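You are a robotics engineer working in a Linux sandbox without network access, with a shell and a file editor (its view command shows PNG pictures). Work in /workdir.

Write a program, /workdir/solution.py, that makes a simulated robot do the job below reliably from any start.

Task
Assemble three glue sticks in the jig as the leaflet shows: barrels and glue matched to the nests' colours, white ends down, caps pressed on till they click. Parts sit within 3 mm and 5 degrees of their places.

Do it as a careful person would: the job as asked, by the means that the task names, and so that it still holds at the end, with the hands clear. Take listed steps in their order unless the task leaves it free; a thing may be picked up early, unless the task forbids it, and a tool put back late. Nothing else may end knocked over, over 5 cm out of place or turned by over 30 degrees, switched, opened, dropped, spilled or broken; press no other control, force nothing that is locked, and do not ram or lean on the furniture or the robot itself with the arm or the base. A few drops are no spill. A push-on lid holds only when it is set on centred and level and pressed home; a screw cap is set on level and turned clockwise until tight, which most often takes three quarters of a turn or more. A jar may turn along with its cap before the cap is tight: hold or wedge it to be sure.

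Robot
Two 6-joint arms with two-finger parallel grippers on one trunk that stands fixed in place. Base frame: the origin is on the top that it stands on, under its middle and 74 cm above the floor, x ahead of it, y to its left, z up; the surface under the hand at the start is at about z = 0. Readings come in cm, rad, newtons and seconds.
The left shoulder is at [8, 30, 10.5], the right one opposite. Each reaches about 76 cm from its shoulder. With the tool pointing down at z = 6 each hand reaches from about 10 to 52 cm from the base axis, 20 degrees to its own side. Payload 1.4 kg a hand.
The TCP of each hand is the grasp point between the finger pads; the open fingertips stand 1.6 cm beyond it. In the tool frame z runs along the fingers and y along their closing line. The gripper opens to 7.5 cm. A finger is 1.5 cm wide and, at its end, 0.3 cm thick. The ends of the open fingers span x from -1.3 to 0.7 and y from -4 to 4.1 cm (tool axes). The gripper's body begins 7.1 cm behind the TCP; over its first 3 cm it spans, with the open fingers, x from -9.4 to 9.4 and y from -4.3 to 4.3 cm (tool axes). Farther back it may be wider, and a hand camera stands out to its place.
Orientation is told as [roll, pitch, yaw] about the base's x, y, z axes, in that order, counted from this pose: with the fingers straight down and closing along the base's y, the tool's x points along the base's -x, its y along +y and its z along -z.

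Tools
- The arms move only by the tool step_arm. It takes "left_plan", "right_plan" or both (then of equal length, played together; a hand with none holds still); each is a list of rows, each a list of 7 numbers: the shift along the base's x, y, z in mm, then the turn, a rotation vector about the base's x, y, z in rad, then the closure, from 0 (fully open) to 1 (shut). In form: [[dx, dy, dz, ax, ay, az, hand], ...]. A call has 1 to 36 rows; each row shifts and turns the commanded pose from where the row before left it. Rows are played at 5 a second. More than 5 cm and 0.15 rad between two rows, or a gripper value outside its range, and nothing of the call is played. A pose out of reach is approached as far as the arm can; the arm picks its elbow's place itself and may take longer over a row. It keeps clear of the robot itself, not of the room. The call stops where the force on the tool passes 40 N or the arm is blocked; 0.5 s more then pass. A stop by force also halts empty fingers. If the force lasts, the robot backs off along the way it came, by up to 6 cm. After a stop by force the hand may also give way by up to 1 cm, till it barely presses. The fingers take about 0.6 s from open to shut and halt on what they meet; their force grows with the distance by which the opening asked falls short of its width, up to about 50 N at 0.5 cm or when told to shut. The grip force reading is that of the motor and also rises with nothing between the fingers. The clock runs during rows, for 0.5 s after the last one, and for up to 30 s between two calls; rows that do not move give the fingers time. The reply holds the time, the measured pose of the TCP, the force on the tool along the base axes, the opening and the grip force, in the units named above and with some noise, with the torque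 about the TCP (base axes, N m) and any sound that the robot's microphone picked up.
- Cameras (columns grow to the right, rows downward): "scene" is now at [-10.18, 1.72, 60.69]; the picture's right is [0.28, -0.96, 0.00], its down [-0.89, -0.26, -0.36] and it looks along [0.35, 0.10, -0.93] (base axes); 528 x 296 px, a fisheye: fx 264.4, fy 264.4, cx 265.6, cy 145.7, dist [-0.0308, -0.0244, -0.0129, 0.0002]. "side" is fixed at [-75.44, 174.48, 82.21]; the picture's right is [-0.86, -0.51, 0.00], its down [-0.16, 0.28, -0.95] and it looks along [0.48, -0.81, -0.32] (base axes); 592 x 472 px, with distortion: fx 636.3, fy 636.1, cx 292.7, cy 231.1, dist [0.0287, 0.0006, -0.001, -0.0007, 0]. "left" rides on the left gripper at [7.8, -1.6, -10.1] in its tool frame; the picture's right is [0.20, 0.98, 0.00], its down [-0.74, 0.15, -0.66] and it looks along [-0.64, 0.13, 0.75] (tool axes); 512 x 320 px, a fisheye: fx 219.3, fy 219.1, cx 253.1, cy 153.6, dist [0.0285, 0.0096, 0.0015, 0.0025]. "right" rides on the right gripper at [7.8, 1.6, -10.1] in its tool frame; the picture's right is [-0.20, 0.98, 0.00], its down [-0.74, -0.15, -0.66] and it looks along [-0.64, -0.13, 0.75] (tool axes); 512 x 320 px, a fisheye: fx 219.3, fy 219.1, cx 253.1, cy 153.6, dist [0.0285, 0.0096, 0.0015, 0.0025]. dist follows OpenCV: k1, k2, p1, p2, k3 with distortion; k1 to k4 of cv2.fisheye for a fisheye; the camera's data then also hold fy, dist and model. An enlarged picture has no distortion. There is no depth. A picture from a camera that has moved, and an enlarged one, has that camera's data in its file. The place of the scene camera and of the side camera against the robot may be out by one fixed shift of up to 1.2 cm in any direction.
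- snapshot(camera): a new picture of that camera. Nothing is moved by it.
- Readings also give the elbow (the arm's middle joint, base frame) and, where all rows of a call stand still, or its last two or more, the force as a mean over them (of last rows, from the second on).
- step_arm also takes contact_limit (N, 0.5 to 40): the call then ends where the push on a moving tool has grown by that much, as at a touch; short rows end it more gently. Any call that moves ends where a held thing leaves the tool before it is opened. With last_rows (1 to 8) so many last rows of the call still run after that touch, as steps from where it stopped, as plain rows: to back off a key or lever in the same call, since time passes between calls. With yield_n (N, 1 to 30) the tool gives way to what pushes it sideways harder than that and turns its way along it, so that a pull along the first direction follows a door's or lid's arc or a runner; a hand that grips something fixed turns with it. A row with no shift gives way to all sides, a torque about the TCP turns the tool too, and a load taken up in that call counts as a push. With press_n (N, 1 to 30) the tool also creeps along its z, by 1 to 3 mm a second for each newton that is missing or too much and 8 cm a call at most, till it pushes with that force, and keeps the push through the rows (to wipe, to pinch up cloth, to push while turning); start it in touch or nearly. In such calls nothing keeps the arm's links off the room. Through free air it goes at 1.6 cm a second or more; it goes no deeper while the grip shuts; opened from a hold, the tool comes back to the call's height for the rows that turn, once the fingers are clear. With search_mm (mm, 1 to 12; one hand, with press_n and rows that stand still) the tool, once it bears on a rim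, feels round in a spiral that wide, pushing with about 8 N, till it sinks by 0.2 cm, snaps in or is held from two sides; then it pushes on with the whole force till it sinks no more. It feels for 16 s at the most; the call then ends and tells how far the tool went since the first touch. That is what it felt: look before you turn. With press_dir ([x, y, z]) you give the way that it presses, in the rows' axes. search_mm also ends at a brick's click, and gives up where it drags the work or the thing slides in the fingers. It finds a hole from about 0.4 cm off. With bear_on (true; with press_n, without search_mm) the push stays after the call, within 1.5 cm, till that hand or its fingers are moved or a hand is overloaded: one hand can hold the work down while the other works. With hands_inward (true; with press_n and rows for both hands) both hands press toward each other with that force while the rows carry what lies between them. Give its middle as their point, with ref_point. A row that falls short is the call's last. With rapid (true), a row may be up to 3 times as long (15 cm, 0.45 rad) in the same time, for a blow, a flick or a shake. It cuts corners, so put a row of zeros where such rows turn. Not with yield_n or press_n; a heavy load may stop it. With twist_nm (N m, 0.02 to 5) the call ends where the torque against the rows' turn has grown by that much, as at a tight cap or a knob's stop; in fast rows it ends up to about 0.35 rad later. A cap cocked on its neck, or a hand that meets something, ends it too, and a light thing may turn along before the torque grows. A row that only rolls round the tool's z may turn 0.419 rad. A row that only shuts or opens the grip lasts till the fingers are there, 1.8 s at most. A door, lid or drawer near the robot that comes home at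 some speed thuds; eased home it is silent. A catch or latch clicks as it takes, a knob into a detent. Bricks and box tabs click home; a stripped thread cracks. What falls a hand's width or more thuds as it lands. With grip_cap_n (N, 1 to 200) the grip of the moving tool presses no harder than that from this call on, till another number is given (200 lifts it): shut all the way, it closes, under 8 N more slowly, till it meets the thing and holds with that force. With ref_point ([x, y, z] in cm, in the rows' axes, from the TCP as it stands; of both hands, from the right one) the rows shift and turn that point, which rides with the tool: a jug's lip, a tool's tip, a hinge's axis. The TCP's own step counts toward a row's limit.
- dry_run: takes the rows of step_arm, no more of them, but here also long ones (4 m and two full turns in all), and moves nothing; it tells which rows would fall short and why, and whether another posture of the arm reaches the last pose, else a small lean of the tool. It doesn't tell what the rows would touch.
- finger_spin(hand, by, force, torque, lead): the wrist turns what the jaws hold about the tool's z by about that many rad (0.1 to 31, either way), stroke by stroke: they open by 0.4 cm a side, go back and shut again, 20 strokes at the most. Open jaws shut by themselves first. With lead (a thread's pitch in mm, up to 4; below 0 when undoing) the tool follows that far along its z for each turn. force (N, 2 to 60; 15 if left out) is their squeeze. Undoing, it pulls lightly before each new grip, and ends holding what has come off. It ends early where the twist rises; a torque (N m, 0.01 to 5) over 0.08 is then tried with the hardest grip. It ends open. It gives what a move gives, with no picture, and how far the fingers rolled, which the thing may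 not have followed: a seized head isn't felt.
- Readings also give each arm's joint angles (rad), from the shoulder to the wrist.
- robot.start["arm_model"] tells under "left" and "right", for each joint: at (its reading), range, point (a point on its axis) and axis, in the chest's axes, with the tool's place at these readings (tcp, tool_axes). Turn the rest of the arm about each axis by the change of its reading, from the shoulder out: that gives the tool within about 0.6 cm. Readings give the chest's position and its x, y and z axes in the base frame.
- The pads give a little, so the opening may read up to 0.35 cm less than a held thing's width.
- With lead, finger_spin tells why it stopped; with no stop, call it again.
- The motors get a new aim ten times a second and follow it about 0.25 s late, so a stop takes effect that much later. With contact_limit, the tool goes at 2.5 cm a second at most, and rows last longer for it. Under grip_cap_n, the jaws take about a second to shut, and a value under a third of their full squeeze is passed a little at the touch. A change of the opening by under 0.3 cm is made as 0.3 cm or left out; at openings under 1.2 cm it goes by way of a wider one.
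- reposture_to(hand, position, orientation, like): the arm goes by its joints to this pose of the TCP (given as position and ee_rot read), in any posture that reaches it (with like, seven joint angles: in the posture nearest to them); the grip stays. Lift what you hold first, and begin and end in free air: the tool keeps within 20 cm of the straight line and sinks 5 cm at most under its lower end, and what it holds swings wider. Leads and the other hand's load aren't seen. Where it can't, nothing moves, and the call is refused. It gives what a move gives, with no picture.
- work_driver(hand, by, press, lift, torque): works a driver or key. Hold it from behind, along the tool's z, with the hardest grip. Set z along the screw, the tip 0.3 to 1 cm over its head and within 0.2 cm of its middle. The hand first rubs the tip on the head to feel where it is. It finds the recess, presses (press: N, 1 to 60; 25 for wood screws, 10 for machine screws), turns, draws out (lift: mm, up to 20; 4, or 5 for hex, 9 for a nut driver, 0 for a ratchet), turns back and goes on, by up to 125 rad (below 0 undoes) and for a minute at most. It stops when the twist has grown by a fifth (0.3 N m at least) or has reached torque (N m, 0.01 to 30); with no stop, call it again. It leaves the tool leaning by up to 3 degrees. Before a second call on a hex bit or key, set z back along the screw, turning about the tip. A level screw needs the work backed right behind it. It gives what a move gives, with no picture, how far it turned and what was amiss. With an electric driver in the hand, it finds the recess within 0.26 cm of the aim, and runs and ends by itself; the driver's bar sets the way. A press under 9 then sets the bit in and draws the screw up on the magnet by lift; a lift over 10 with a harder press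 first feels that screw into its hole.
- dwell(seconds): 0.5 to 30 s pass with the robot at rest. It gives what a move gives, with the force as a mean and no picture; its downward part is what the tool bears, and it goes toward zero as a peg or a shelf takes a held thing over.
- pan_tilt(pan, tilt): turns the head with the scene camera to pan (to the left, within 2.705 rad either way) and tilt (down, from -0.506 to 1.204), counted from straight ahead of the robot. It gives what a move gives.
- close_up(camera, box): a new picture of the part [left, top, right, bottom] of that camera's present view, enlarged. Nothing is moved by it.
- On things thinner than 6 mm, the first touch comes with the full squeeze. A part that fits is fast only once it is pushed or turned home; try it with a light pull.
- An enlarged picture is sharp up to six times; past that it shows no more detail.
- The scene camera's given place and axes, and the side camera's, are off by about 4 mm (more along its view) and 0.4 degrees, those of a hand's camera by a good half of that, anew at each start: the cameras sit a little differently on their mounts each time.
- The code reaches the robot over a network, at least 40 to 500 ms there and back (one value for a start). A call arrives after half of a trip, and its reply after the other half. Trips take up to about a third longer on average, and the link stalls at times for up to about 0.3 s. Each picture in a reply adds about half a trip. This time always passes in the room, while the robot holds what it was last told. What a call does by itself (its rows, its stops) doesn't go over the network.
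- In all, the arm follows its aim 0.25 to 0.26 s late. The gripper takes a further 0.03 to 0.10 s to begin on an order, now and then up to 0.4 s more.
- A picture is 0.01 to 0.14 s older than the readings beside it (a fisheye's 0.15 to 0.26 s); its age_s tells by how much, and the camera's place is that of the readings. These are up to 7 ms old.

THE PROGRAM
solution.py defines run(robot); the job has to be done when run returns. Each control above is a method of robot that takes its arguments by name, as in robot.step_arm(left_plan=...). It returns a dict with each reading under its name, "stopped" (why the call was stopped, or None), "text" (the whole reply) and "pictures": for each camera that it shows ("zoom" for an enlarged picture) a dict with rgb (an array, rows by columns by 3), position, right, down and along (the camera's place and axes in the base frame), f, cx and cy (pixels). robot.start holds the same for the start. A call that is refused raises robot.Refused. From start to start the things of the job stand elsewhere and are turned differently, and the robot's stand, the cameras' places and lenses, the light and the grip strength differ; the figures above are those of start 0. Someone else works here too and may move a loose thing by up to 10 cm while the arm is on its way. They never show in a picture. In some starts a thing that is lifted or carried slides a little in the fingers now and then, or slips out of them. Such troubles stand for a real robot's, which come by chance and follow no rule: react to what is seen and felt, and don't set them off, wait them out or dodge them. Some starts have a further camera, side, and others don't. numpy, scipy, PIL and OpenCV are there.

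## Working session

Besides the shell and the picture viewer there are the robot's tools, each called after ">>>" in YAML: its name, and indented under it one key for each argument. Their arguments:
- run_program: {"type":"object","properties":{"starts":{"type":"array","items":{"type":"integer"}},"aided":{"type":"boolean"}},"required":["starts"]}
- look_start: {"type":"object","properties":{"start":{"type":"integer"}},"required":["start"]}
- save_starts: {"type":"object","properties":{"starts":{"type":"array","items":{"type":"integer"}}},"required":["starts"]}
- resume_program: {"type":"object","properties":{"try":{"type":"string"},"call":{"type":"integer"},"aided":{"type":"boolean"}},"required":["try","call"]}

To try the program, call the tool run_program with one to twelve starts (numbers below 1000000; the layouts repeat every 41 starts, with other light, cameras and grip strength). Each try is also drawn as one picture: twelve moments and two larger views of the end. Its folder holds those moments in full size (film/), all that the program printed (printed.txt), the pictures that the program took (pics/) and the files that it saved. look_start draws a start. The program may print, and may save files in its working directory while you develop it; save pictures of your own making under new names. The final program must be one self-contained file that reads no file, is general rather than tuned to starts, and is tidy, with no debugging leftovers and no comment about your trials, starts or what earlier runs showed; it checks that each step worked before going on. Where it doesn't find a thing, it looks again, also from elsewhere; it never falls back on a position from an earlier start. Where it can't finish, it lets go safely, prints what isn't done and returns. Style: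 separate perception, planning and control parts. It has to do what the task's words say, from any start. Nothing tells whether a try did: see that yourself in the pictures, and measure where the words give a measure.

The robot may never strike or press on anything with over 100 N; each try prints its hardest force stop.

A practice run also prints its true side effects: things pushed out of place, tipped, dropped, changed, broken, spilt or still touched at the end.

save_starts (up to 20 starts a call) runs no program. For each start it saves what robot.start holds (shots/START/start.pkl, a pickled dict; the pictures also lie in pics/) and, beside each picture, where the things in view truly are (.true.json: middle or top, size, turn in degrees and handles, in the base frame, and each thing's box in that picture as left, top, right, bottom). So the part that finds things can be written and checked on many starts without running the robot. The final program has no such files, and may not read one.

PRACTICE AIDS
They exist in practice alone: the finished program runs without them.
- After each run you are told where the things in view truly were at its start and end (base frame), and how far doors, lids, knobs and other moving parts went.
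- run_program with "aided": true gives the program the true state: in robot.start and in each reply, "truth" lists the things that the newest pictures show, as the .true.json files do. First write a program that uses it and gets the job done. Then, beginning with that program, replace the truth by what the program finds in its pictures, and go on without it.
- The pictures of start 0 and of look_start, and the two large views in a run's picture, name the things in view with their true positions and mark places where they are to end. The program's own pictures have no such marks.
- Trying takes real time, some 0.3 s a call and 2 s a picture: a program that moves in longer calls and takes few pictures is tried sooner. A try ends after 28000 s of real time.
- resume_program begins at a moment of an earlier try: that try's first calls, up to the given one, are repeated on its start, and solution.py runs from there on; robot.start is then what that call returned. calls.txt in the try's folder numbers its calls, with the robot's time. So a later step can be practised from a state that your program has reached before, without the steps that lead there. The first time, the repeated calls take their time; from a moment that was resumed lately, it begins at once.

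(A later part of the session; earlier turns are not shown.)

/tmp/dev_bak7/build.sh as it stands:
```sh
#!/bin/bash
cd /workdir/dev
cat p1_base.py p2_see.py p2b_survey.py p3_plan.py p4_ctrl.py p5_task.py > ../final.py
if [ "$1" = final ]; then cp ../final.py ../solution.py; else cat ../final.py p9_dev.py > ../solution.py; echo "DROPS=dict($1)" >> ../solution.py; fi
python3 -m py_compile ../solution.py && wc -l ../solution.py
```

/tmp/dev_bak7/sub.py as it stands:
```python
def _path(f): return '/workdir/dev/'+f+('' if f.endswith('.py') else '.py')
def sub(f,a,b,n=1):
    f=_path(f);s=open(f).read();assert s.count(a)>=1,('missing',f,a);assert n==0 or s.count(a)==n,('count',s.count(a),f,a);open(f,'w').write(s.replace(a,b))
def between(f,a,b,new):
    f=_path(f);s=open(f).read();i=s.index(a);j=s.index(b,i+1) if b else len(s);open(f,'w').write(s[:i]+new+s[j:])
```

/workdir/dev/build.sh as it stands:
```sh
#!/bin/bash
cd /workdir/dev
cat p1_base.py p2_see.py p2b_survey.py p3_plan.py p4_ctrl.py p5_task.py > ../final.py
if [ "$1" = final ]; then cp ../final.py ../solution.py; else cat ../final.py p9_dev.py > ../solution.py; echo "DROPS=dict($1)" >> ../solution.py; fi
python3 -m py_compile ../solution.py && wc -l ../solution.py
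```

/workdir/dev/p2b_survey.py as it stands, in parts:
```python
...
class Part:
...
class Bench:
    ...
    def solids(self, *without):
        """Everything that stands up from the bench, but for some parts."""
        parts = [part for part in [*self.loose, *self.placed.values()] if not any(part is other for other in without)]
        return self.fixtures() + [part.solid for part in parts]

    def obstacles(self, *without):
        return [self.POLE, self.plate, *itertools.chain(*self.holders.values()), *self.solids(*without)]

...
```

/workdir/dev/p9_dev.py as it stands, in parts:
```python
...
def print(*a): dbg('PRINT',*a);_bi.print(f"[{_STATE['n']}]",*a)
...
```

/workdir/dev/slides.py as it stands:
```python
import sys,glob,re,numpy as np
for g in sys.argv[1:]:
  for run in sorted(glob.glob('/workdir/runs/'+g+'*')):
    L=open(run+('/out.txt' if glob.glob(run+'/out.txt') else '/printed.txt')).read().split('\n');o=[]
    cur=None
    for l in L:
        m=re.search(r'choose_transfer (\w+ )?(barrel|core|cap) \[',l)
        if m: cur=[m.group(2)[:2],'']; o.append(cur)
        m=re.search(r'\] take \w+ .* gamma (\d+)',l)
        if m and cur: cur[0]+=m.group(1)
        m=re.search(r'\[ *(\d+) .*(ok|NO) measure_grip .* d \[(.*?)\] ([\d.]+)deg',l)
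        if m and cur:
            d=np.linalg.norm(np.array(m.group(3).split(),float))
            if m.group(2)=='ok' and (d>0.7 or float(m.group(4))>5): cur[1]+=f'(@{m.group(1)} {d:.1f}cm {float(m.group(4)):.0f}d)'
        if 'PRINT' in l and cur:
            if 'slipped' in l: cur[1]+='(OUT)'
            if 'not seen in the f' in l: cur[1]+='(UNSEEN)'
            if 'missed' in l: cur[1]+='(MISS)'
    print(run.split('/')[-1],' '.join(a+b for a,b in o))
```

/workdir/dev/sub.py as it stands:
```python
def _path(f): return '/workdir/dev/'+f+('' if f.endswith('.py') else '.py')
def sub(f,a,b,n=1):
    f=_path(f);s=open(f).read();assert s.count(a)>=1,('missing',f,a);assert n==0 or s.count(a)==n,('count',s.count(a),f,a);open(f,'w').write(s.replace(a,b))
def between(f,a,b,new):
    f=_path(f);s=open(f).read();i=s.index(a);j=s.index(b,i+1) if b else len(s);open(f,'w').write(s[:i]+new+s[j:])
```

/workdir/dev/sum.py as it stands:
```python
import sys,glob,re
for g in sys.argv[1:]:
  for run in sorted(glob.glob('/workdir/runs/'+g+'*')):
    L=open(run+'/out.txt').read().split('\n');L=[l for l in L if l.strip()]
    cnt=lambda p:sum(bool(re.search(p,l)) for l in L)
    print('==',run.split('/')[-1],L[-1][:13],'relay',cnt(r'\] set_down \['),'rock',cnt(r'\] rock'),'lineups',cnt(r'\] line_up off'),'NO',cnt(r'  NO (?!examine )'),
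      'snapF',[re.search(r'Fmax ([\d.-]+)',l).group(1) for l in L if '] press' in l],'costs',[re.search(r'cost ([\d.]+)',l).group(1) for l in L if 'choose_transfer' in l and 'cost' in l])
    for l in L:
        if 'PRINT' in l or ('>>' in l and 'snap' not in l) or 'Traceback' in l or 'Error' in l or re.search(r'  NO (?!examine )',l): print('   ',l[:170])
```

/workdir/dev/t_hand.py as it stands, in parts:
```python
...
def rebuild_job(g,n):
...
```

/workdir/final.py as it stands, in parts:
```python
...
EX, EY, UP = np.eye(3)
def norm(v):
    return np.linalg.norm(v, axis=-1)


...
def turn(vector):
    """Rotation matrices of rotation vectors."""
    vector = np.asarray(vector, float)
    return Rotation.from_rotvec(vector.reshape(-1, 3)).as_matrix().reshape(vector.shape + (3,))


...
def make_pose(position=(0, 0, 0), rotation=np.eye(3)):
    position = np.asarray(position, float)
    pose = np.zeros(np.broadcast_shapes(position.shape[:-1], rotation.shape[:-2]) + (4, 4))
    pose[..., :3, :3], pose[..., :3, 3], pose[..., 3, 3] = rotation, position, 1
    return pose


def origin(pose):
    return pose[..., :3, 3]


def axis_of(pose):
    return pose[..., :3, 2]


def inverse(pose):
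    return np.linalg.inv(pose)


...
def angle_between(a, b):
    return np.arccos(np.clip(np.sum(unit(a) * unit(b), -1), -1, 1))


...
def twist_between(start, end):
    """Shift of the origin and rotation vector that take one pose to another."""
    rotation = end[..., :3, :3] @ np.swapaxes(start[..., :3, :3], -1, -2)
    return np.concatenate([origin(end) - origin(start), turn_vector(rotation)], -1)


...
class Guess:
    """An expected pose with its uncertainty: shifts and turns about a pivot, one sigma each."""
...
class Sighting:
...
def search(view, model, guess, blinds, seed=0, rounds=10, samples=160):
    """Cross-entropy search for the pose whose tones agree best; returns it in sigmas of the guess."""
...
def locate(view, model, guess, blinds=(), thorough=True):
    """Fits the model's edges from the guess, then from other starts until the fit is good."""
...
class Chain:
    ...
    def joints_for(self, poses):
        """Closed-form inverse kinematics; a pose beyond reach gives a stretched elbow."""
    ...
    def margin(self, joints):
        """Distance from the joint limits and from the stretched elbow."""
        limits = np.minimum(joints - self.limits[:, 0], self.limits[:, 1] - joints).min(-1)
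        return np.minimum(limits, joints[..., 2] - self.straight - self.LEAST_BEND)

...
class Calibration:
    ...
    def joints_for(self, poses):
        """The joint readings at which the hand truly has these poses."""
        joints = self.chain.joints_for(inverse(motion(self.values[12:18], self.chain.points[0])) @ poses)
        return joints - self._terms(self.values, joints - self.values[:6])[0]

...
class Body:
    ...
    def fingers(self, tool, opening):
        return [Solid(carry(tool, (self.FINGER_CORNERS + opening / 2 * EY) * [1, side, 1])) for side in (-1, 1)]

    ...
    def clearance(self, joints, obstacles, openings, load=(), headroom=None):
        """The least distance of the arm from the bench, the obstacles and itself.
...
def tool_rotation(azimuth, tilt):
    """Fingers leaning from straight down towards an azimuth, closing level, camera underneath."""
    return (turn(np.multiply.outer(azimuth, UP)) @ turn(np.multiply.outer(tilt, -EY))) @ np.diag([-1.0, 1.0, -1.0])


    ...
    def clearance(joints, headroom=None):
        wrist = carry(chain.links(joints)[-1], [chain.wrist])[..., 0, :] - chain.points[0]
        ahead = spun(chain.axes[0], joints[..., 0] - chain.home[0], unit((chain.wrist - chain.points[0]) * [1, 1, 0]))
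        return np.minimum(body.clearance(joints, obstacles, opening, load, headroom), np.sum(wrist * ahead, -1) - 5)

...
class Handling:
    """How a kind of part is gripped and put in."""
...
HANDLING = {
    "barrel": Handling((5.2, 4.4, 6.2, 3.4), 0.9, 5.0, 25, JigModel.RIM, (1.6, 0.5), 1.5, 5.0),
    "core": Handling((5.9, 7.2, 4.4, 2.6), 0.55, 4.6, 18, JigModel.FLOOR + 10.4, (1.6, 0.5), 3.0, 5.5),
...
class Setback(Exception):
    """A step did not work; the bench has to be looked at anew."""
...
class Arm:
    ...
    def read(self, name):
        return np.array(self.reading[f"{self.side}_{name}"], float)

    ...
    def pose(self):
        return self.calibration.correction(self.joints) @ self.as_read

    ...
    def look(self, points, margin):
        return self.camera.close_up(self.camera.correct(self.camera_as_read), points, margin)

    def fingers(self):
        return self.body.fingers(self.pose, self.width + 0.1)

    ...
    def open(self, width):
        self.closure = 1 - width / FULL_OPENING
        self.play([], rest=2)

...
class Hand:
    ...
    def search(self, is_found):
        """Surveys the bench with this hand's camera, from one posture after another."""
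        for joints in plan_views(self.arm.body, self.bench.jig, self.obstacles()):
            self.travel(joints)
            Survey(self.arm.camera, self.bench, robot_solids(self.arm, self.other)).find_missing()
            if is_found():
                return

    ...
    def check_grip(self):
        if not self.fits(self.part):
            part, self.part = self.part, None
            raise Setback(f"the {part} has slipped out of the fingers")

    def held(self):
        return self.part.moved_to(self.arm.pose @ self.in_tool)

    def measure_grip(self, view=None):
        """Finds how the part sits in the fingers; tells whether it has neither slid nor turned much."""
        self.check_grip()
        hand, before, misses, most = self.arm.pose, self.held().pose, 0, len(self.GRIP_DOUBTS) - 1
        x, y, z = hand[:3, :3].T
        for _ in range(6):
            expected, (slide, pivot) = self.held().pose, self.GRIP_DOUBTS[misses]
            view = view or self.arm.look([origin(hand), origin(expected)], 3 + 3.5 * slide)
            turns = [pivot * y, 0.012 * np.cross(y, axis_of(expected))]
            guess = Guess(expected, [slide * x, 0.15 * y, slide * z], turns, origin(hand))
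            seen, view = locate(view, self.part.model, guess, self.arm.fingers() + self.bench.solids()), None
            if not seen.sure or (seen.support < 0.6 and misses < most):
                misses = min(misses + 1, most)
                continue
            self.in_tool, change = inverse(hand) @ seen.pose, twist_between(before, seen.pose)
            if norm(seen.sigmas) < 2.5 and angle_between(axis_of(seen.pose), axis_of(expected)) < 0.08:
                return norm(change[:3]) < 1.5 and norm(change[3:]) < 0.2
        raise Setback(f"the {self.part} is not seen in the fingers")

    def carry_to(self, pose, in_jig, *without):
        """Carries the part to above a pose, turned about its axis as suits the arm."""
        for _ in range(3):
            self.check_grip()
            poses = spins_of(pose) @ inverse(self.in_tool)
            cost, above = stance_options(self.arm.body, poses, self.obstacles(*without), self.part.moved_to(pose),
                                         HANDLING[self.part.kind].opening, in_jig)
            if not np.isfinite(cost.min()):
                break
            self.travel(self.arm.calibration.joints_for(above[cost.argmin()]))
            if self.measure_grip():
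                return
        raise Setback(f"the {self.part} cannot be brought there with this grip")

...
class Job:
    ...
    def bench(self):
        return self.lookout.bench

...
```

View /workdir/view/m.png

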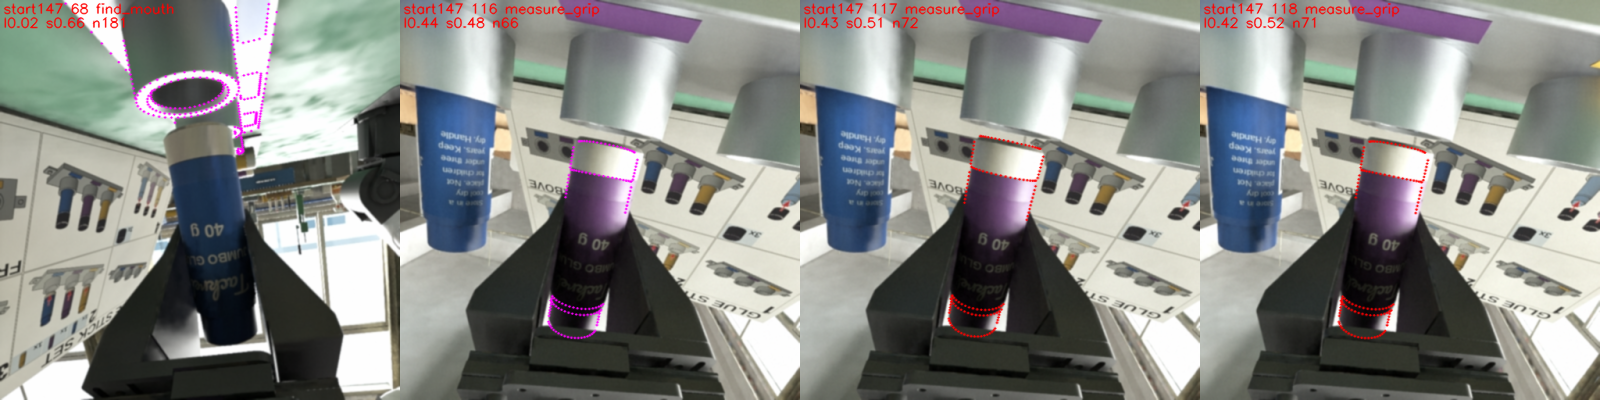

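```bash
cd /workdir; python3 - <<'E'
import re,glob,numpy as np,pickle
rows=[]
for run in sorted(glob.glob('runs/02[2347]*')):
    Ls=open(run+'/out.txt').read().split('\n');last=None;L=None
    for l in Ls:
        m=re.search(r'\[ *(\d+).*ok sight barrel.*centre \[(.*?)\] tilt ([\d.]+) true \[(.*?)\] (\d+)',l)
        if m: last=(int(m.group(1)),np.array(m.group(2).split(),float),float(m.group(3)),np.array(m.group(4).split(','),float),float(m.group(5)))
        if last and ('] take left' in l or 'take raised the fingers' in l) and 'barrel' in l and abs(last[3][2]-2.6)<.05 and abs(last[3][0]-28.9)<.05:
            L=L or pickle.load(open(run+'/log.pkl','rb'));n=int(l[1:5])
            c=[c for c in L['calls'] if last[0]<c[0]<=n and 'grip_cap_n' in c[2]]
            if not c: continue
            r=c[0][3];e=last[1]-last[3];pitch=np.degrees(r['left_ee_rot'][1])
            if pitch>10: rows.append((r['left_grip_width'],r['left_position'][0],r['left_position'][2],pitch,*e,run[-12:]))
for r in sorted(rows,key=lambda r:-r[1])[:26]: print('w %.2f x %.2f z %.2f pitch %.0f err %.2f %.2f %.2f %s'%r)
print(len(rows))
E
```

```text
w 3.16 x 29.16 z 3.76 pitch 29 err 0.01 -0.60 -0.07 023_start130
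w 3.16 x 29.16 z 3.70 pitch 29 err 0.09 -0.67 -0.08 024_start130
w 3.16 x 29.06 z 3.59 pitch 29 err 0.07 -0.70 -0.02 024_start130
w 3.16 x 29.00 z 3.68 pitch 29 err -0.04 -0.65 0.02 023_start130
w 3.44 x 28.96 z 2.88 pitch 25 err -0.41 0.47 0.02 023_start129
w 3.97 x 28.94 z 2.69 pitch 25 err -0.88 0.11 -0.24 027_start146
w 3.15 x 28.91 z 3.10 pitch 25 err -0.32 0.38 0.06 023_start129
w 3.15 x 28.90 z 2.98 pitch 25 err -0.23 0.06 -0.24 027_start140
w 3.15 x 28.88 z 2.96 pitch 26 err -0.44 0.45 -0.06 023_start129
w 3.15 x 28.88 z 3.05 pitch 25 err -0.51 0.49 0.07 024_start129
w 3.17 x 28.88 z 4.03 pitch 30 err 0.77 -0.34 0.22 027_start142
w 3.15 x 28.81 z 2.92 pitch 21 err 0.52 0.03 -0.12 022_start104
w 3.15 x 28.81 z 3.08 pitch 25 err -0.52 0.50 -0.09 024_start129
w 3.15 x 28.80 z 2.88 pitch 26 err -0.52 0.51 0.00 024_start129
w 3.16 x 28.78 z 3.41 pitch 28 err 0.00 0.26 0.06 022_start109
w 3.94 x 28.78 z 2.78 pitch 26 err -0.81 0.12 -0.34 027_start146
w 3.15 x 28.77 z 2.96 pitch 26 err -1.17 0.29 -0.23 027_start151
w 3.45 x 28.76 z 2.84 pitch 26 err -0.32 0.09 -0.24 027_start140
w 3.17 x 28.76 z 2.43 pitch 22 err -0.70 0.94 -0.10 027_start149
w 3.15 x 28.76 z 3.10 pitch 26 err -1.08 0.22 -0.18 027_start151
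w 3.16 x 28.75 z 3.74 pitch 28 err -0.02 -0.10 0.12 023_start123
w 3.16 x 28.74 z 2.30 pitch 22 err 0.09 0.03 -0.11 024_start131
w 3.96 x 28.73 z 2.47 pitch 23 err -0.47 0.53 -0.04 022_start114
w 3.16 x 28.72 z 3.62 pitch 28 err -0.14 -0.08 0.09 023_start123
w 3.17 x 28.70 z 2.46 pitch 23 err -0.67 0.90 -0.15 027_start149
w 3.14 x 28.69 z 3.46 pitch 29 err 0.22 -0.31 -0.05 023_start127
92
```

```bash
cd /workdir; python3 - <<'E'
exec(open('/workdir/dev/sub.py').read())
between('p5_task','    def measure_grip(self','    def carry_to(','''    def find_in_fingers(self, view):
        """The best sighting of the held part, looked for ever farther from where it was; None if there is none."""
        hand, expected, best = self.arm.pose, self.held().pose, None
        x, y, z = hand[:3, :3].T
        for slide, pivot in self.GRIP_DOUBTS:
            view = view or self.arm.look([origin(hand), origin(expected)], 3 + 3.5 * slide)
            turns = [pivot * y, 0.012 * np.cross(y, axis_of(expected))]
            guess = Guess(expected, [slide * x, 0.15 * y, slide * z], turns, origin(hand))
            seen, view = locate(view, self.part.model, guess, self.arm.fingers() + self.bench.solids()), None
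            if seen.sure and (best is None or seen.merit > best.merit + 0.05):
                best = seen
            if best and best.support > 0.6:
                break
        return best

    def measure_grip(self, view=None):
        """Finds how the part sits in the fingers; tells whether it has neither slid nor turned much."""
        self.check_grip()
        before = self.held().pose
        for _ in range(4):
            expected = self.held().pose
            seen, view = self.find_in_fingers(view), None
            if seen:
                self.in_tool, change = inverse(self.arm.pose) @ seen.pose, twist_between(before, seen.pose)
                if norm(seen.sigmas) < 2.5 and angle_between(axis_of(seen.pose), axis_of(expected)) < 0.08:
                    return norm(change[:3]) < 1.5 and norm(change[3:]) < 0.2
        raise Setback(f"the {self.part} is not seen in the fingers")

''')
sub('p3_plan','Handling((5.2, 4.4, 6.2, 3.4)','Handling((5.2, 4.2, 6.2, 3.4)')
E
sed -i 's/NO measure_grip/NO find_in_fingers/' dev/slides.py; grep -n "measure_grip" dev/slides.py dev/sum.py | head -3; rm -rf runs/027_start14[0-5]/pics; dev/build.sh "barrel=1,core=1,cap=1"
```

```text
dev/slides.py:11:        m=re.search(r'\[ *(\d+) .*(ok|NO) measure_grip .* d \[(.*?)\] ([\d.]+)deg',l)
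2214 ../solution.py
```

>>> run_program:
  starts: [152,153,154,155,156,157,158,159,160,161]
  aided: true

```text
start 152: the program ran to its end; ended at 1322 s after 649 calls; force stops 0; side effects: none; picture: runs/028_start152/film.png
truly, at the start (base frame, cm): yellow stick barrel middle [28.9, 2.5, 2.6], turned -90.0 degrees; yellow glue core middle [11.0, -49.4, 4.8], turned -111.0 degrees; purple stick barrel middle [28.9, 15.5, 2.6], turned -90.0 degrees; purple glue core middle [8.9, -55.0, 4.8], turned -111.0 degrees; blue stick barrel middle [28.9, 9.0, 2.6], turned -90.0 degrees; blue glue core middle [13.2, -43.8, 4.8], turned -111.0 degrees; jumbo stick cap middle [34.1, -47.3, 1.9], turned -118.0 degrees; jumbo stick cap middle [31.2, -52.6, 1.9], turned -118.0 degrees; jumbo stick cap middle [28.4, -57.9, 1.9], turned -118.0 degrees; leaflet middle [48.8, -8.4, 13.3], turned -81.0 degrees; stick cap tray middle [31.2, -52.6, 0.6], turned -118.0 degrees; glue core tray middle [11.0, -49.4, 0.6], turned -111.0 degrees
truly, at the end (base frame, cm): yellow stick barrel middle [28.0, -12.5, 6.4], turned -153.0 degrees; yellow glue core middle [28.0, -12.5, 7.8], turned 20.0 degrees; purple stick barrel middle [28.0, -20.0, 6.4], turned -159.0 degrees; purple glue core middle [28.0, -20.0, 7.8], turned 18.0 degrees; blue stick barrel middle [27.9, -27.5, 6.4], turned -33.0 degrees; blue glue core middle [28.0, -27.5, 7.8], turned -46.0 degrees; jumbo stick cap middle [28.0, -20.0, 11.5], turned -45.0 degrees; jumbo stick cap middle [27.9, -27.5, 11.5], turned -127.0 degrees; jumbo stick cap middle [28.0, -12.5, 11.5], turned -118.0 degrees
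[73] Setback: the left arm was stopped on its way: dropped on purpose
[200] Setback: the yellow barrel is not where it was
[287] Setback: the right arm was stopped on its way: dropped on purpose
[341] Setback: the blue core is not where it was
[452] Setback: the right arm was stopped on its way: dropped on purpose
[501] Setback: the cap is not where it was
[620] Setback: the cap has not snapped on
[649] All three glue sticks are assembled.

start 153: the program ran to its end; ended at 1230 s after 581 calls; force stops 0; side effects: none; picture: runs/028_start153/film.png
truly, at the start (base frame, cm): yellow stick barrel middle [28.9, 32.5, 2.6], turned -90.0 degrees; yellow glue core middle [17.0, -13.6, 4.8], turned -99.0 degrees; purple stick barrel middle [28.9, 45.5, 2.6], turned -90.0 degrees; purple glue core middle [16.0, -19.5, 4.8], turned -99.0 degrees; blue stick barrel middle [28.9, 39.0, 2.6], turned -90.0 degrees; blue glue core middle [18.0, -7.7, 4.8], turned -99.0 degrees; jumbo stick cap middle [31.0, -13.0, 1.9], turned -54.0 degrees; jumbo stick cap middle [34.5, -17.9, 1.9], turned -54.0 degrees; jumbo stick cap middle [38.0, -22.7, 1.9], turned -54.0 degrees; stick cap tray middle [34.5, -17.9, 0.6], turned -54.0 degrees; leaflet middle [56.1, 17.4, 13.3], turned -85.0 degrees; glue core tray middle [17.0, -13.6, 0.6], turned -99.0 degrees
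truly, at the end (base frame, cm): yellow stick barrel middle [28.0, 17.6, 6.4], turned -152.0 degrees; yellow glue core middle [28.0, 17.6, 7.8], turned -49.0 degrees; purple stick barrel middle [28.0, 10.0, 6.4], turned -152.0 degrees; purple glue core middle [27.9, 10.0, 7.8], turned -55.0 degrees; blue stick barrel middle [28.0, 2.5, 6.4], turned 88.0 degrees; blue glue core middle [27.9, 2.5, 7.8], turned -35.0 degrees; jumbo stick cap middle [28.0, 10.0, 11.5], turned 6.0 degrees; jumbo stick cap middle [28.0, 2.5, 11.5], turned 6.0 degrees; jumbo stick cap middle [28.0, 17.6, 11.5], turned -95.0 degrees
[61] Setback: the left arm was stopped on its way: dropped on purpose
[181] Setback: the fingers do not get hold of the yellow barrel
[257] Setback: the left arm was stopped on its way: dropped on purpose
[405] Setback: the right arm was stopped on its way: dropped on purpose
[415] Setback: the cap is the other way round
[553] Setback: the cap has not snapped on
[581] All three glue sticks are assembled.

start 154: the program ran to its end; ended at 900 s after 439 calls; force stops 0; side effects: none; picture: runs/028_start154/film.png
truly, at the start (base frame, cm): yellow stick barrel middle [28.9, 32.5, 2.6], turned -90.0 degrees; yellow glue core middle [19.9, -11.4, 4.8], turned -87.0 degrees; purple stick barrel middle [28.9, 45.5, 2.6], turned -90.0 degrees; purple glue core middle [20.2, -17.4, 4.8], turned -87.0 degrees; blue stick barrel middle [28.9, 39.0, 2.6], turned -90.0 degrees; blue glue core middle [19.6, -5.4, 4.8], turned -87.0 degrees; jumbo stick cap middle [34.9, -15.8, 1.9], turned -96.0 degrees; jumbo stick cap middle [34.4, -21.8, 1.9], turned -96.0 degrees; jumbo stick cap middle [33.8, -27.7, 1.9], turned -96.0 degrees; stick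 cap tray middle [34.4, -21.8, 0.6], turned -96.0 degrees; leaflet middle [54.6, 8.5, 13.3], turned -83.0 degrees; glue core tray middle [19.9, -11.4, 0.6], turned -87.0 degrees
truly, at the end (base frame, cm): yellow stick barrel middle [28.0, 17.5, 6.4], turned -109.0 degrees; yellow glue core middle [28.0, 17.5, 7.8], turned -30.0 degrees; purple stick barrel middle [28.0, 10.0, 6.4], turned -113.0 degrees; purple glue core middle [28.0, 10.1, 7.8], turned -31.0 degrees; blue stick barrel middle [28.0, 2.4, 6.4], turned -161.0 degrees; blue glue core middle [28.0, 2.5, 7.8], turned -77.0 degrees; jumbo stick cap middle [34.2, 3.6, 1.5], turned -67.0 degrees; jumbo stick cap middle [28.0, 2.4, 11.5], turned -75.0 degrees; jumbo stick cap middle [28.0, 10.0, 11.5], turned -35.0 degrees
[37] Setback: the left arm was stopped on its way: dropped on purpose
[181] Setback: the left arm was stopped on its way: dropped on purpose
[322] Setback: the right arm was stopped on its way: dropped on purpose
[434] Setback: no hand can bring the cap to the jig
[435] Setback: no hand can bring the cap to the jig
[436] Setback: no hand can bring the cap to the jig
[437] Setback: no hand can bring the cap to the jig
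[438] Setback: no hand can bring the cap to the jig
[439] Setback: no hand can bring the cap to the jig
[439] Not done: the cap of the yellow stick.

start 155: the program ran to its end; ended at 1180 s after 565 calls; force stops 0; side effects: none; picture: runs/028_start155/film.png
truly, at the start (base frame, cm): yellow stick barrel middle [28.9, 32.5, 2.6], turned -90.0 degrees; yellow glue core middle [17.0, -8.3, 4.8], turned -102.0 degrees; purple stick barrel middle [28.9, 45.5, 2.6], turned -90.0 degrees; purple glue core middle [15.8, -14.1, 4.8], turned -102.0 degrees; blue stick barrel middle [28.9, 39.0, 2.6], turned -90.0 degrees; blue glue core middle [18.2, -2.4, 4.8], turned -102.0 degrees; jumbo stick cap middle [39.2, -12.6, 1.9], turned -107.0 degrees; jumbo stick cap middle [37.5, -18.3, 1.9], turned -107.0 degrees; jumbo stick cap middle [35.7, -24.1, 1.9], turned -107.0 degrees; leaflet middle [52.8, 18.1, 13.3], turned -77.0 degrees; stick cap tray middle [37.5, -18.3, 0.6], turned -107.0 degrees; glue core tray middle [17.0, -8.3, 0.6], turned -102.0 degrees
truly, at the end (base frame, cm): yellow stick barrel middle [28.0, 17.5, 6.4], turned -131.0 degrees; yellow glue core middle [28.0, 17.5, 7.8], turned -63.0 degrees; purple stick barrel middle [28.0, 10.0, 6.4], turned -103.0 degrees; purple glue core middle [27.9, 10.0, 7.8], turned -121.0 degrees; blue stick barrel middle [28.0, 2.4, 6.4], turned 28.0 degrees; blue glue core middle [27.9, 2.4, 7.8], turned -78.0 degrees; jumbo stick cap middle [28.0, 10.0, 11.5], turned -78.0 degrees; jumbo stick cap middle [11.7, -26.9, 1.8], turned -121.0 degrees; jumbo stick cap middle [28.0, 2.4, 11.5], turned -64.0 degrees
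[65] Setback: the right arm was stopped on its way: dropped on purpose
[84] Setback: the purple barrel cannot be brought there with this grip
[263] Setback: the left arm was stopped on its way: dropped on purpose
[414] Setback: the right arm was stopped on its way: dropped on purpose
[560] Setback: no hand can bring the cap to the jig
[561] Setback: no hand can bring the cap to the jig
[562] Setback: no hand can bring the cap to the jig
[563] Setback: no hand can bring the cap to the jig
[564] Setback: no hand can bring the cap to the jig
[565] Setback: no hand can bring the cap to the jig
[565] Not done: the cap of the yellow stick.

start 156: the program ran to its end; ended at 1739 s after 1073 calls; force stops 0; side effects: none; picture: runs/028_start156/film.png
truly, at the start (base frame, cm): yellow stick barrel middle [28.9, 42.5, 2.6], turned -90.0 degrees; yellow glue core middle [17.9, -4.9, 4.8], turned -63.0 degrees; purple stick barrel middle [28.9, 55.5, 2.6], turned -90.0 degrees; purple glue core middle [20.7, -10.2, 4.8], turned -63.0 degrees; blue stick barrel middle [28.9, 49.0, 2.6], turned -90.0 degrees; blue glue core middle [15.2, 0.4, 4.8], turned -63.0 degrees; jumbo stick cap middle [32.0, -5.3, 1.9], turned -85.0 degrees; jumbo stick cap middle [32.5, -11.3, 1.9], turned -85.0 degrees; jumbo stick cap middle [33.0, -17.3, 1.9], turned -85.0 degrees; leaflet middle [48.9, 25.9, 13.3], turned -86.0 degrees; stick cap tray middle [32.5, -11.3, 0.6], turned -85.0 degrees; glue core tray middle [17.9, -4.9, 0.6], turned -63.0 degrees
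truly, at the end (base frame, cm): yellow stick barrel middle [28.0, 27.4, 6.4], turned -145.0 degrees; yellow glue core middle [28.0, 27.5, 7.8], turned -5.0 degrees; purple stick barrel middle [28.0, 20.0, 6.4], turned -153.0 degrees; purple glue core middle [28.0, 20.0, 7.8], turned -10.0 degrees; blue stick barrel middle [28.0, 12.5, 6.4], turned -6.0 degrees; blue glue core middle [28.0, 12.5, 7.8], turned 78.0 degrees; jumbo stick cap middle [28.0, 27.4, 11.5], turned 178.0 degrees; jumbo stick cap middle [28.0, 12.5, 11.5], turned -85.0 degrees; jumbo stick cap middle [28.0, 20.0, 11.5], turned -95.0 degrees
[54] Setback: the blue barrel is not where it was
[70] Setback: the fingers do not get hold of the purple barrel
[138] Setback: the left arm was stopped on its way: dropped on purpose
[357] Setback: the left arm was stopped on its way: dropped on purpose
[562] Setback: the blue core does not go in
[778] Setback: the blue core does not go in
[900] Setback: the left arm was stopped on its way: dropped on purpose
[1073] All three glue sticks are assembled.

start 157: the program ran to its end; ended at 992 s after 537 calls; force stops 0; side effects: none; picture: runs/028_start157/film.png
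truly, at the start (base frame, cm): yellow stick barrel middle [28.9, 2.5, 2.6], turned -90.0 degrees; yellow glue core middle [19.4, -45.9, 4.8], turned -55.0 degrees; purple stick barrel middle [28.9, 15.5, 2.6], turned -90.0 degrees; purple glue core middle [22.8, -50.8, 4.8], turned -55.0 degrees; blue stick barrel middle [28.9, 9.0, 2.6], turned -90.0 degrees; blue glue core middle [16.0, -40.9, 4.8], turned -55.0 degrees; jumbo stick cap middle [40.7, -43.7, 1.9], turned -102.0 degrees; jumbo stick cap middle [39.4, -49.6, 1.9], turned -102.0 degrees; jumbo stick cap middle [38.2, -55.4, 1.9], turned -102.0 degrees; glue core tray middle [19.4, -45.9, 0.6], turned -55.0 degrees; stick cap tray middle [39.4, -49.6, 0.6], turned -102.0 degrees
truly, at the end (base frame, cm): yellow stick barrel middle [28.0, -12.5, 6.4], turned -149.0 degrees; yellow glue core middle [28.0, -12.5, 7.8], turned 51.0 degrees; purple stick barrel middle [28.0, -20.0, 6.4], turned -151.0 degrees; purple glue core middle [28.0, -19.9, 7.8], turned 22.0 degrees; blue stick barrel middle [28.0, -27.5, 6.4], turned -152.0 degrees; blue glue core middle [28.0, -27.4, 7.8], turned 42.0 degrees; jumbo stick cap middle [28.0, -20.0, 11.5], turned -13.0 degrees; jumbo stick cap middle [28.0, -27.5, 11.5], turned -92.0 degrees; jumbo stick cap middle [28.0, -12.5, 11.5], turned -3.0 degrees
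[59] Setback: the left arm was stopped on its way: dropped on purpose
[215] Setback: the right arm was stopped on its way: dropped on purpose
[240] Setback: the purple core is not where it was
[409] Setback: the right arm was stopped on its way: dropped on purpose
[537] All three glue sticks are assembled.

start 158: the program ran to its end; ended at 911 s after 532 calls; force stops 0; side effects: none; picture: runs/028_start158/film.png
truly, at the start (base frame, cm): yellow stick barrel middle [28.9, 2.5, 2.6], turned -90.0 degrees; yellow glue core middle [15.3, -49.9, 4.8], turned -120.0 degrees; purple stick barrel middle [28.9, 15.5, 2.6], turned -90.0 degrees; purple glue core middle [12.3, -55.0, 4.8], turned -120.0 degrees; blue stick barrel middle [28.9, 9.0, 2.6], turned -90.0 degrees; blue glue core middle [18.4, -44.7, 4.8], turned -120.0 degrees; jumbo stick cap middle [36.6, -35.1, 1.9], turned -80.0 degrees; jumbo stick cap middle [37.6, -41.0, 1.9], turned -80.0 degrees; jumbo stick cap middle [38.6, -46.9, 1.9], turned -80.0 degrees; stick cap tray middle [37.6, -41.0, 0.6], turned -80.0 degrees; leaflet middle [57.5, -23.9, 13.3], turned -87.0 degrees; glue core tray middle [15.3, -49.9, 0.6], turned -120.0 degrees
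truly, at the end (base frame, cm): yellow stick barrel middle [27.9, -12.5, 6.4], turned -151.0 degrees; yellow glue core middle [28.0, -12.5, 7.8], turned -8.0 degrees; purple stick barrel middle [28.0, -20.0, 6.4], turned -150.0 degrees; purple glue core middle [28.0, -20.0, 7.8], turned 29.0 degrees; blue stick barrel middle [28.0, -27.5, 6.4], turned -86.0 degrees; blue glue core middle [28.0, -27.5, 7.8], turned -57.0 degrees; jumbo stick cap middle [28.0, -20.0, 11.5], turned -109.0 degrees; jumbo stick cap middle [27.9, -12.5, 11.5], turned 176.0 degrees; jumbo stick cap middle [28.0, -27.5, 11.5], turned -40.0 degrees
[36] Setback: the left arm was stopped on its way: dropped on purpose
[183] Setback: the right arm was stopped on its way: dropped on purpose
[347] Setback: the right arm was stopped on its way: dropped on purpose
[357] Setback: the cap is the other way round
[461] Setback: the cap is not where it was
[471] Setback: the cap is the other way round
[506] Setback: the cap has not snapped on
[532] All three glue sticks are assembled.

start 159: the program ran to its end; ended at 1175 s after 590 calls; force stops 0; side effects: none; picture: runs/028_start159/film.png
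truly, at the start (base frame, cm): yellow stick barrel middle [28.9, 22.5, 2.6], turned -90.0 degrees; yellow glue core middle [21.1, -26.0, 4.8], turned -71.0 degrees; purple stick barrel middle [28.9, 35.5, 2.6], turned -90.0 degrees; purple glue core middle [23.1, -31.6, 4.8], turned -71.0 degrees; blue stick barrel middle [28.9, 29.0, 2.6], turned -90.0 degrees; blue glue core middle [19.2, -20.3, 4.8], turned -71.0 degrees; jumbo stick cap middle [37.0, -22.9, 1.9], turned -89.0 degrees; jumbo stick cap middle [37.2, -28.9, 1.9], turned -89.0 degrees; jumbo stick cap middle [37.3, -34.9, 1.9], turned -89.0 degrees; stick cap tray middle [37.2, -28.9, 0.6], turned -89.0 degrees; glue core tray middle [21.1, -26.0, 0.6], turned -71.0 degrees; leaflet middle [55.3, -10.0, 13.3], turned -95.0 degrees
truly, at the end (base frame, cm): yellow stick barrel middle [28.0, 7.4, 6.4], turned -124.0 degrees; yellow glue core middle [28.0, 7.4, 7.8], turned 21.0 degrees; purple stick barrel middle [28.0, 0.0, 6.4], turned -140.0 degrees; purple glue core middle [27.9, 0.0, 7.8], turned 41.0 degrees; blue stick barrel middle [28.0, -7.5, 6.4], turned -153.0 degrees; blue glue core middle [28.0, -7.4, 7.8], turned -14.0 degrees; jumbo stick cap middle [34.3, 11.0, 1.8], turned 97.0 degrees; jumbo stick cap middle [28.0, 0.0, 11.5], turned -78.0 degrees; jumbo stick cap middle [28.0, 7.4, 11.5], turned -58.0 degrees
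[37] Setback: the left arm was stopped on its way: dropped on purpose
[53] Setback: the fingers do not get hold of the purple barrel
[256] Setback: the left arm was stopped on its way: dropped on purpose
[437] Setback: the right arm was stopped on its way: dropped on purpose
[448] Setback: the cap is not where it was
[460] Setback: the cap is not where it was
[471] Setback: the cap is not where it was
[586] Setback: no hand can bring the cap to the jig
[587] Setback: no hand can bring the cap to the jig
[588] Setback: no hand can bring the cap to the jig
[589] Setback: no hand can bring the cap to the jig
[590] Setback: no hand can bring the cap to the jig
[590] Not done: the cap of the blue stick.

start 160: the program ran to its end; ended at 1457 s after 674 calls; force stops 0; side effects: none; picture: runs/028_start160/film.png
truly, at the start (base frame, cm): yellow stick barrel middle [28.9, 27.5, 2.6], turned -90.0 degrees; yellow glue core middle [20.0, -13.2, 4.8], turned -72.0 degrees; purple stick barrel middle [28.9, 40.5, 2.6], turned -90.0 degrees; purple glue core middle [21.9, -18.9, 4.8], turned -72.0 degrees; blue stick barrel middle [28.9, 34.0, 2.6], turned -90.0 degrees; blue glue core middle [18.2, -7.5, 4.8], turned -72.0 degrees; jumbo stick cap middle [40.5, -22.1, 1.9], turned -103.0 degrees; jumbo stick cap middle [39.2, -28.0, 1.9], turned -103.0 degrees; jumbo stick cap middle [37.9, -33.8, 1.9], turned -103.0 degrees; stick cap tray middle [39.2, -28.0, 0.6], turned -103.0 degrees; leaflet middle [55.8, 12.9, 13.3], turned -92.0 degrees; glue core tray middle [20.0, -13.2, 0.6], turned -72.0 degrees
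truly, at the end (base frame, cm): yellow stick barrel middle [28.0, 12.5, 6.4], turned -133.0 degrees; yellow glue core middle [28.0, 12.5, 7.8], turned -40.0 degrees; purple stick barrel middle [28.0, 5.0, 6.4], turned -144.0 degrees; purple glue core middle [27.9, 5.0, 7.8], turned -54.0 degrees; blue stick barrel middle [28.1, -2.5, 6.4], turned 60.0 degrees; blue glue core middle [28.1, -2.6, 7.8], turned -154.0 degrees; jumbo stick cap middle [28.0, 5.0, 11.5], turned -82.0 degrees; jumbo stick cap middle [28.1, -2.5, 11.5], turned -3.0 degrees; jumbo stick cap middle [28.0, 12.5, 11.5], turned -56.0 degrees
[36] Setback: the left arm was stopped on its way: dropped on purpose
[114] Setback: the blue barrel has slipped out of the fingers
[130] Setback: the yellow barrel has slipped out of the fingers
[284] Setback: the left arm was stopped on its way: dropped on purpose
[411] Setback: the right arm was stopped on its way: dropped on purpose
[531] Setback: the place for the cap is not seen
[565] Setback: the place for the cap is not seen
[647] Setback: the cap has not snapped on
[674] All three glue sticks are assembled.

start 161: the program ran to its end; ended at 1899 s after 723 calls; force stops 0; side effects: none; picture: runs/028_start161/film.png
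truly, at the start (base frame, cm): yellow stick barrel middle [28.9, 2.5, 2.6], turned -90.0 degrees; yellow glue core middle [17.4, -45.2, 4.8], turned -111.0 degrees; purple stick barrel middle [28.9, 15.5, 2.6], turned -90.0 degrees; purple glue core middle [15.2, -50.8, 4.8], turned -111.0 degrees; blue stick barrel middle [28.9, 9.0, 2.6], turned -90.0 degrees; blue glue core middle [19.5, -39.6, 4.8], turned -111.0 degrees; jumbo stick cap middle [33.8, -36.7, 1.9], turned -102.0 degrees; jumbo stick cap middle [32.5, -42.6, 1.9], turned -102.0 degrees; jumbo stick cap middle [31.2, -48.5, 1.9], turned -102.0 degrees; glue core tray middle [17.4, -45.2, 0.6], turned -111.0 degrees; stick cap tray middle [32.5, -42.6, 0.6], turned -102.0 degrees; leaflet middle [53.5, -30.1, 13.3], turned -90.0 degrees
truly, at the end (base frame, cm): yellow stick barrel middle [28.0, -12.5, 6.4], turned -148.0 degrees; yellow glue core middle [28.0, -12.5, 7.8], turned 23.0 degrees; purple stick barrel middle [28.0, -20.0, 6.4], turned -150.0 degrees; purple glue core middle [28.0, -20.0, 7.8], turned -168.0 degrees; blue stick barrel middle [64.2, -5.8, 1.6], turned 120.0 degrees; blue glue core middle [19.5, -39.6, 4.8], turned -111.0 degrees; jumbo stick cap middle [28.0, -20.0, 11.5], turned -41.0 degrees; jumbo stick cap middle [36.9, -25.5, 1.5], turned 94.0 degrees; jumbo stick cap middle [28.0, -12.5, 11.5], turned -2.0 degrees
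[37] Setback: the fingers do not get hold of the blue barrel
[102] Setback: the left arm was stopped on its way: dropped on purpose
[240] Setback: the blue barrel is not where it was
[286] Setback: no barrel is found for the blue stick
[330] Setback: no barrel is found for the blue stick
[360] Setback: the right arm was stopped on its way: dropped on purpose
[487] Setback: the right arm was stopped on its way: dropped on purpose
[637] Setback: the blue barrel is not where it was
[680] Setback: no barrel is found for the blue stick
[721] Setback: no barrel is found for the blue stick
[723] Not done: the barrel of the blue stick, the core of the blue stick, the cap of the blue stick.
```

```bash
cd /workdir; cat > dev/t_tight.py <<'E'
# densest search for grips of a stuck part: python3 dev/t_tight.py RUN:n ...
exec(open('/workdir/dev/t_hand.py').read().rsplit("if __name__",1)[0])
def stuck(g,n):
    job,L,run=rebuild_job(g,n);f=[f for f in L['fits'] if f['who'] in('examine','sight') and f['pic'][0]<=n and Sighting(**f['result']).merit>1.0]
    line=[l for l in open(run+'/out.txt') if '] survey' in l and int(l[1:5])<=n][-1];c=np.array(re.findall(r'cap \[(.*?)\]',line)[-1].split(),float)
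    P=[Part('cap',None,x['result']['pose']) for x in f if x['key'][0]=='cap'];p=min(P,key=lambda p:norm(p.centre-c));job.bench.loose=[p]
    T=[t for c in L['calls'] if c[0]<=n for t in c[3].get('truth') or [] if 'cap' in t['name'] and 'tray' not in t['name'] and norm(np.array(t['centre'])-p.centre)<2.5][-1]
    print(g,p.centre,axis_of(p.pose),'true',T['centre'],T['tilt'],'jig',origin(job.bench.jig),'leaflet',origin(job.bench.leaflet))
    return job,p
if __name__=='__main__':
  for a in sys.argv[1:]:
    g,n=a.split(':');job,p=stuck(g,int(n));rnd=np.random.default_rng(0)
    for side,hand in job.hands.items():
        body=hand.arm.body;obs=hand.obstacles(p)
        for name,depth in (('grip',0.7),('shallow',1.2)):
            spin=rnd.uniform(0,2*np.pi,30000);tilt=rnd.uniform(-np.pi,np.pi,30000)
            poses=p.pose@make_pose(1.45*UP,turn(np.outer(spin,UP)))@make_pose(rotation=tool_rotation(0*tilt,tilt))@make_pose(-depth*UP)
            poses=poses[axis_of(poses)[:,2]<-0.2];J=body.calibration.joints_for(poses);ok=body.calibration.chain.margin(J)>0.05;poses,J=poses[ok],J[ok]
            if not len(J): print('  ',side,'no ik');continue
            gap=body.clearance(J,obs,(4.5,3.6));sl=np.abs(poses[:,2,1]);o=''
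            for lim in (0.3,0.5,0.7):
                k=np.where(sl<lim,gap,-99).argmax();o+=f' | slant<{lim}: gap {gap[k]:.2f} z{axis_of(poses[k])} y{poses[k][:3,1]}'
            print('  ',side,name,o)
E
python3 dev/t_tight.py 028_start154:434 028_start159:586 028_start155:560
```

```text
Traceback (most recent call last):
  File "/workdir/dev/t_tight.py", line 12, in <module>
    g,n=a.split(':');job,p=stuck(g,int(n));rnd=np.random.default_rng(0)
                           ~~~~~^^^^^^^^^^
  File "/workdir/dev/t_tight.py", line 7, in stuck
    T=[t for c in L['calls'] if c[0]<=n for t in c[3].get('truth') or [] if 'cap' in t['name'] and 'tray' not in t['name'] and norm(np.array(t['centre'])-p.centre)<2.5][-1]
      ~~~~~~~~~~~~~~~~~~~~~~~~~~~~~~~~~~~~~~~~~~~~~~~~~~~~~~~~~~~~~~~~~~~~~~~~~~~~~~~~~~~~~~~~~~~~~~~~~~~~~~~~~~~~~~~~~~~~~~~~~~~~~~~~~~~~~~~~~~~~~~~~~~~~~~~~~~~~~~~~~~^^^^
IndexError: list index out of range
```

```bash
cd /workdir && ls && ls dev && wc -l dev/p*.py solution.py && cat dev/build.sh && ls runs | tail -20
```

```text
__pycache__
dev
final.py
pics
runs
shots
solution.py
start0
view
build.sh
calls.py
devlib.py
ds.py
e1.py
e2.py
e3.py
e4.py
e5.py
exp_base.py
jigfit.py
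joints.py
kin0.py
mont.py
moved.py
multi.py
p1_base.py
p2_see.py
p2b_survey.py
p3_plan.py
p4_ctrl.py
p5_task.py
p9_dev.py
pics.py
replay.py
seg.sh
show.py
slides.py
sub.py
sum.py
t_acc.py
t_aim.py
t_aim2.py
t_aim3.py
t_bar.py
t_conf.py
t_crop.py
t_dark.py
t_dark2.py
t_fall.py
t_h.py
t_hand.py
t_jig.py
t_lag.py
t_mouth.py
t_neg.py
t_open.py
t_plan.py
t_press.py
t_press2.py
t_prof.py
t_refit.py
t_replay.py
t_rough.py
t_round.py
t_shape.py
t_stuck.py
t_survey.py
t_tight.py
t_zoom.py
track.py
vis0.py
   142 dev/p1_base.py
   439 dev/p2_see.py
   351 dev/p2b_survey.py
   449 dev/p3_plan.py
   212 dev/p4_ctrl.py
   518 dev/p5_task.py
   102 dev/p9_dev.py
    10 dev/pics.py
  2214 solution.py
  4437 total
#!/bin/bash
cd /workdir/dev
cat p1_base.py p2_see.py p2b_survey.py p3_plan.py p4_ctrl.py p5_task.py > ../final.py
if [ "$1" = final ]; then cp ../final.py ../solution.py; else cat ../final.py p9_dev.py > ../solution.py; echo "DROPS=dict($1)" >> ../solution.py; fi
python3 -m py_compile ../solution.py && wc -l ../solution.py
027_start142
027_start143
027_start144
027_start145
027_start146
027_start147
027_start148
027_start149
027_start150
027_start151
028_start152
028_start153
028_start154
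028_start155
028_start156
028_start157
028_start158
028_start159
028_start160
028_start161
```

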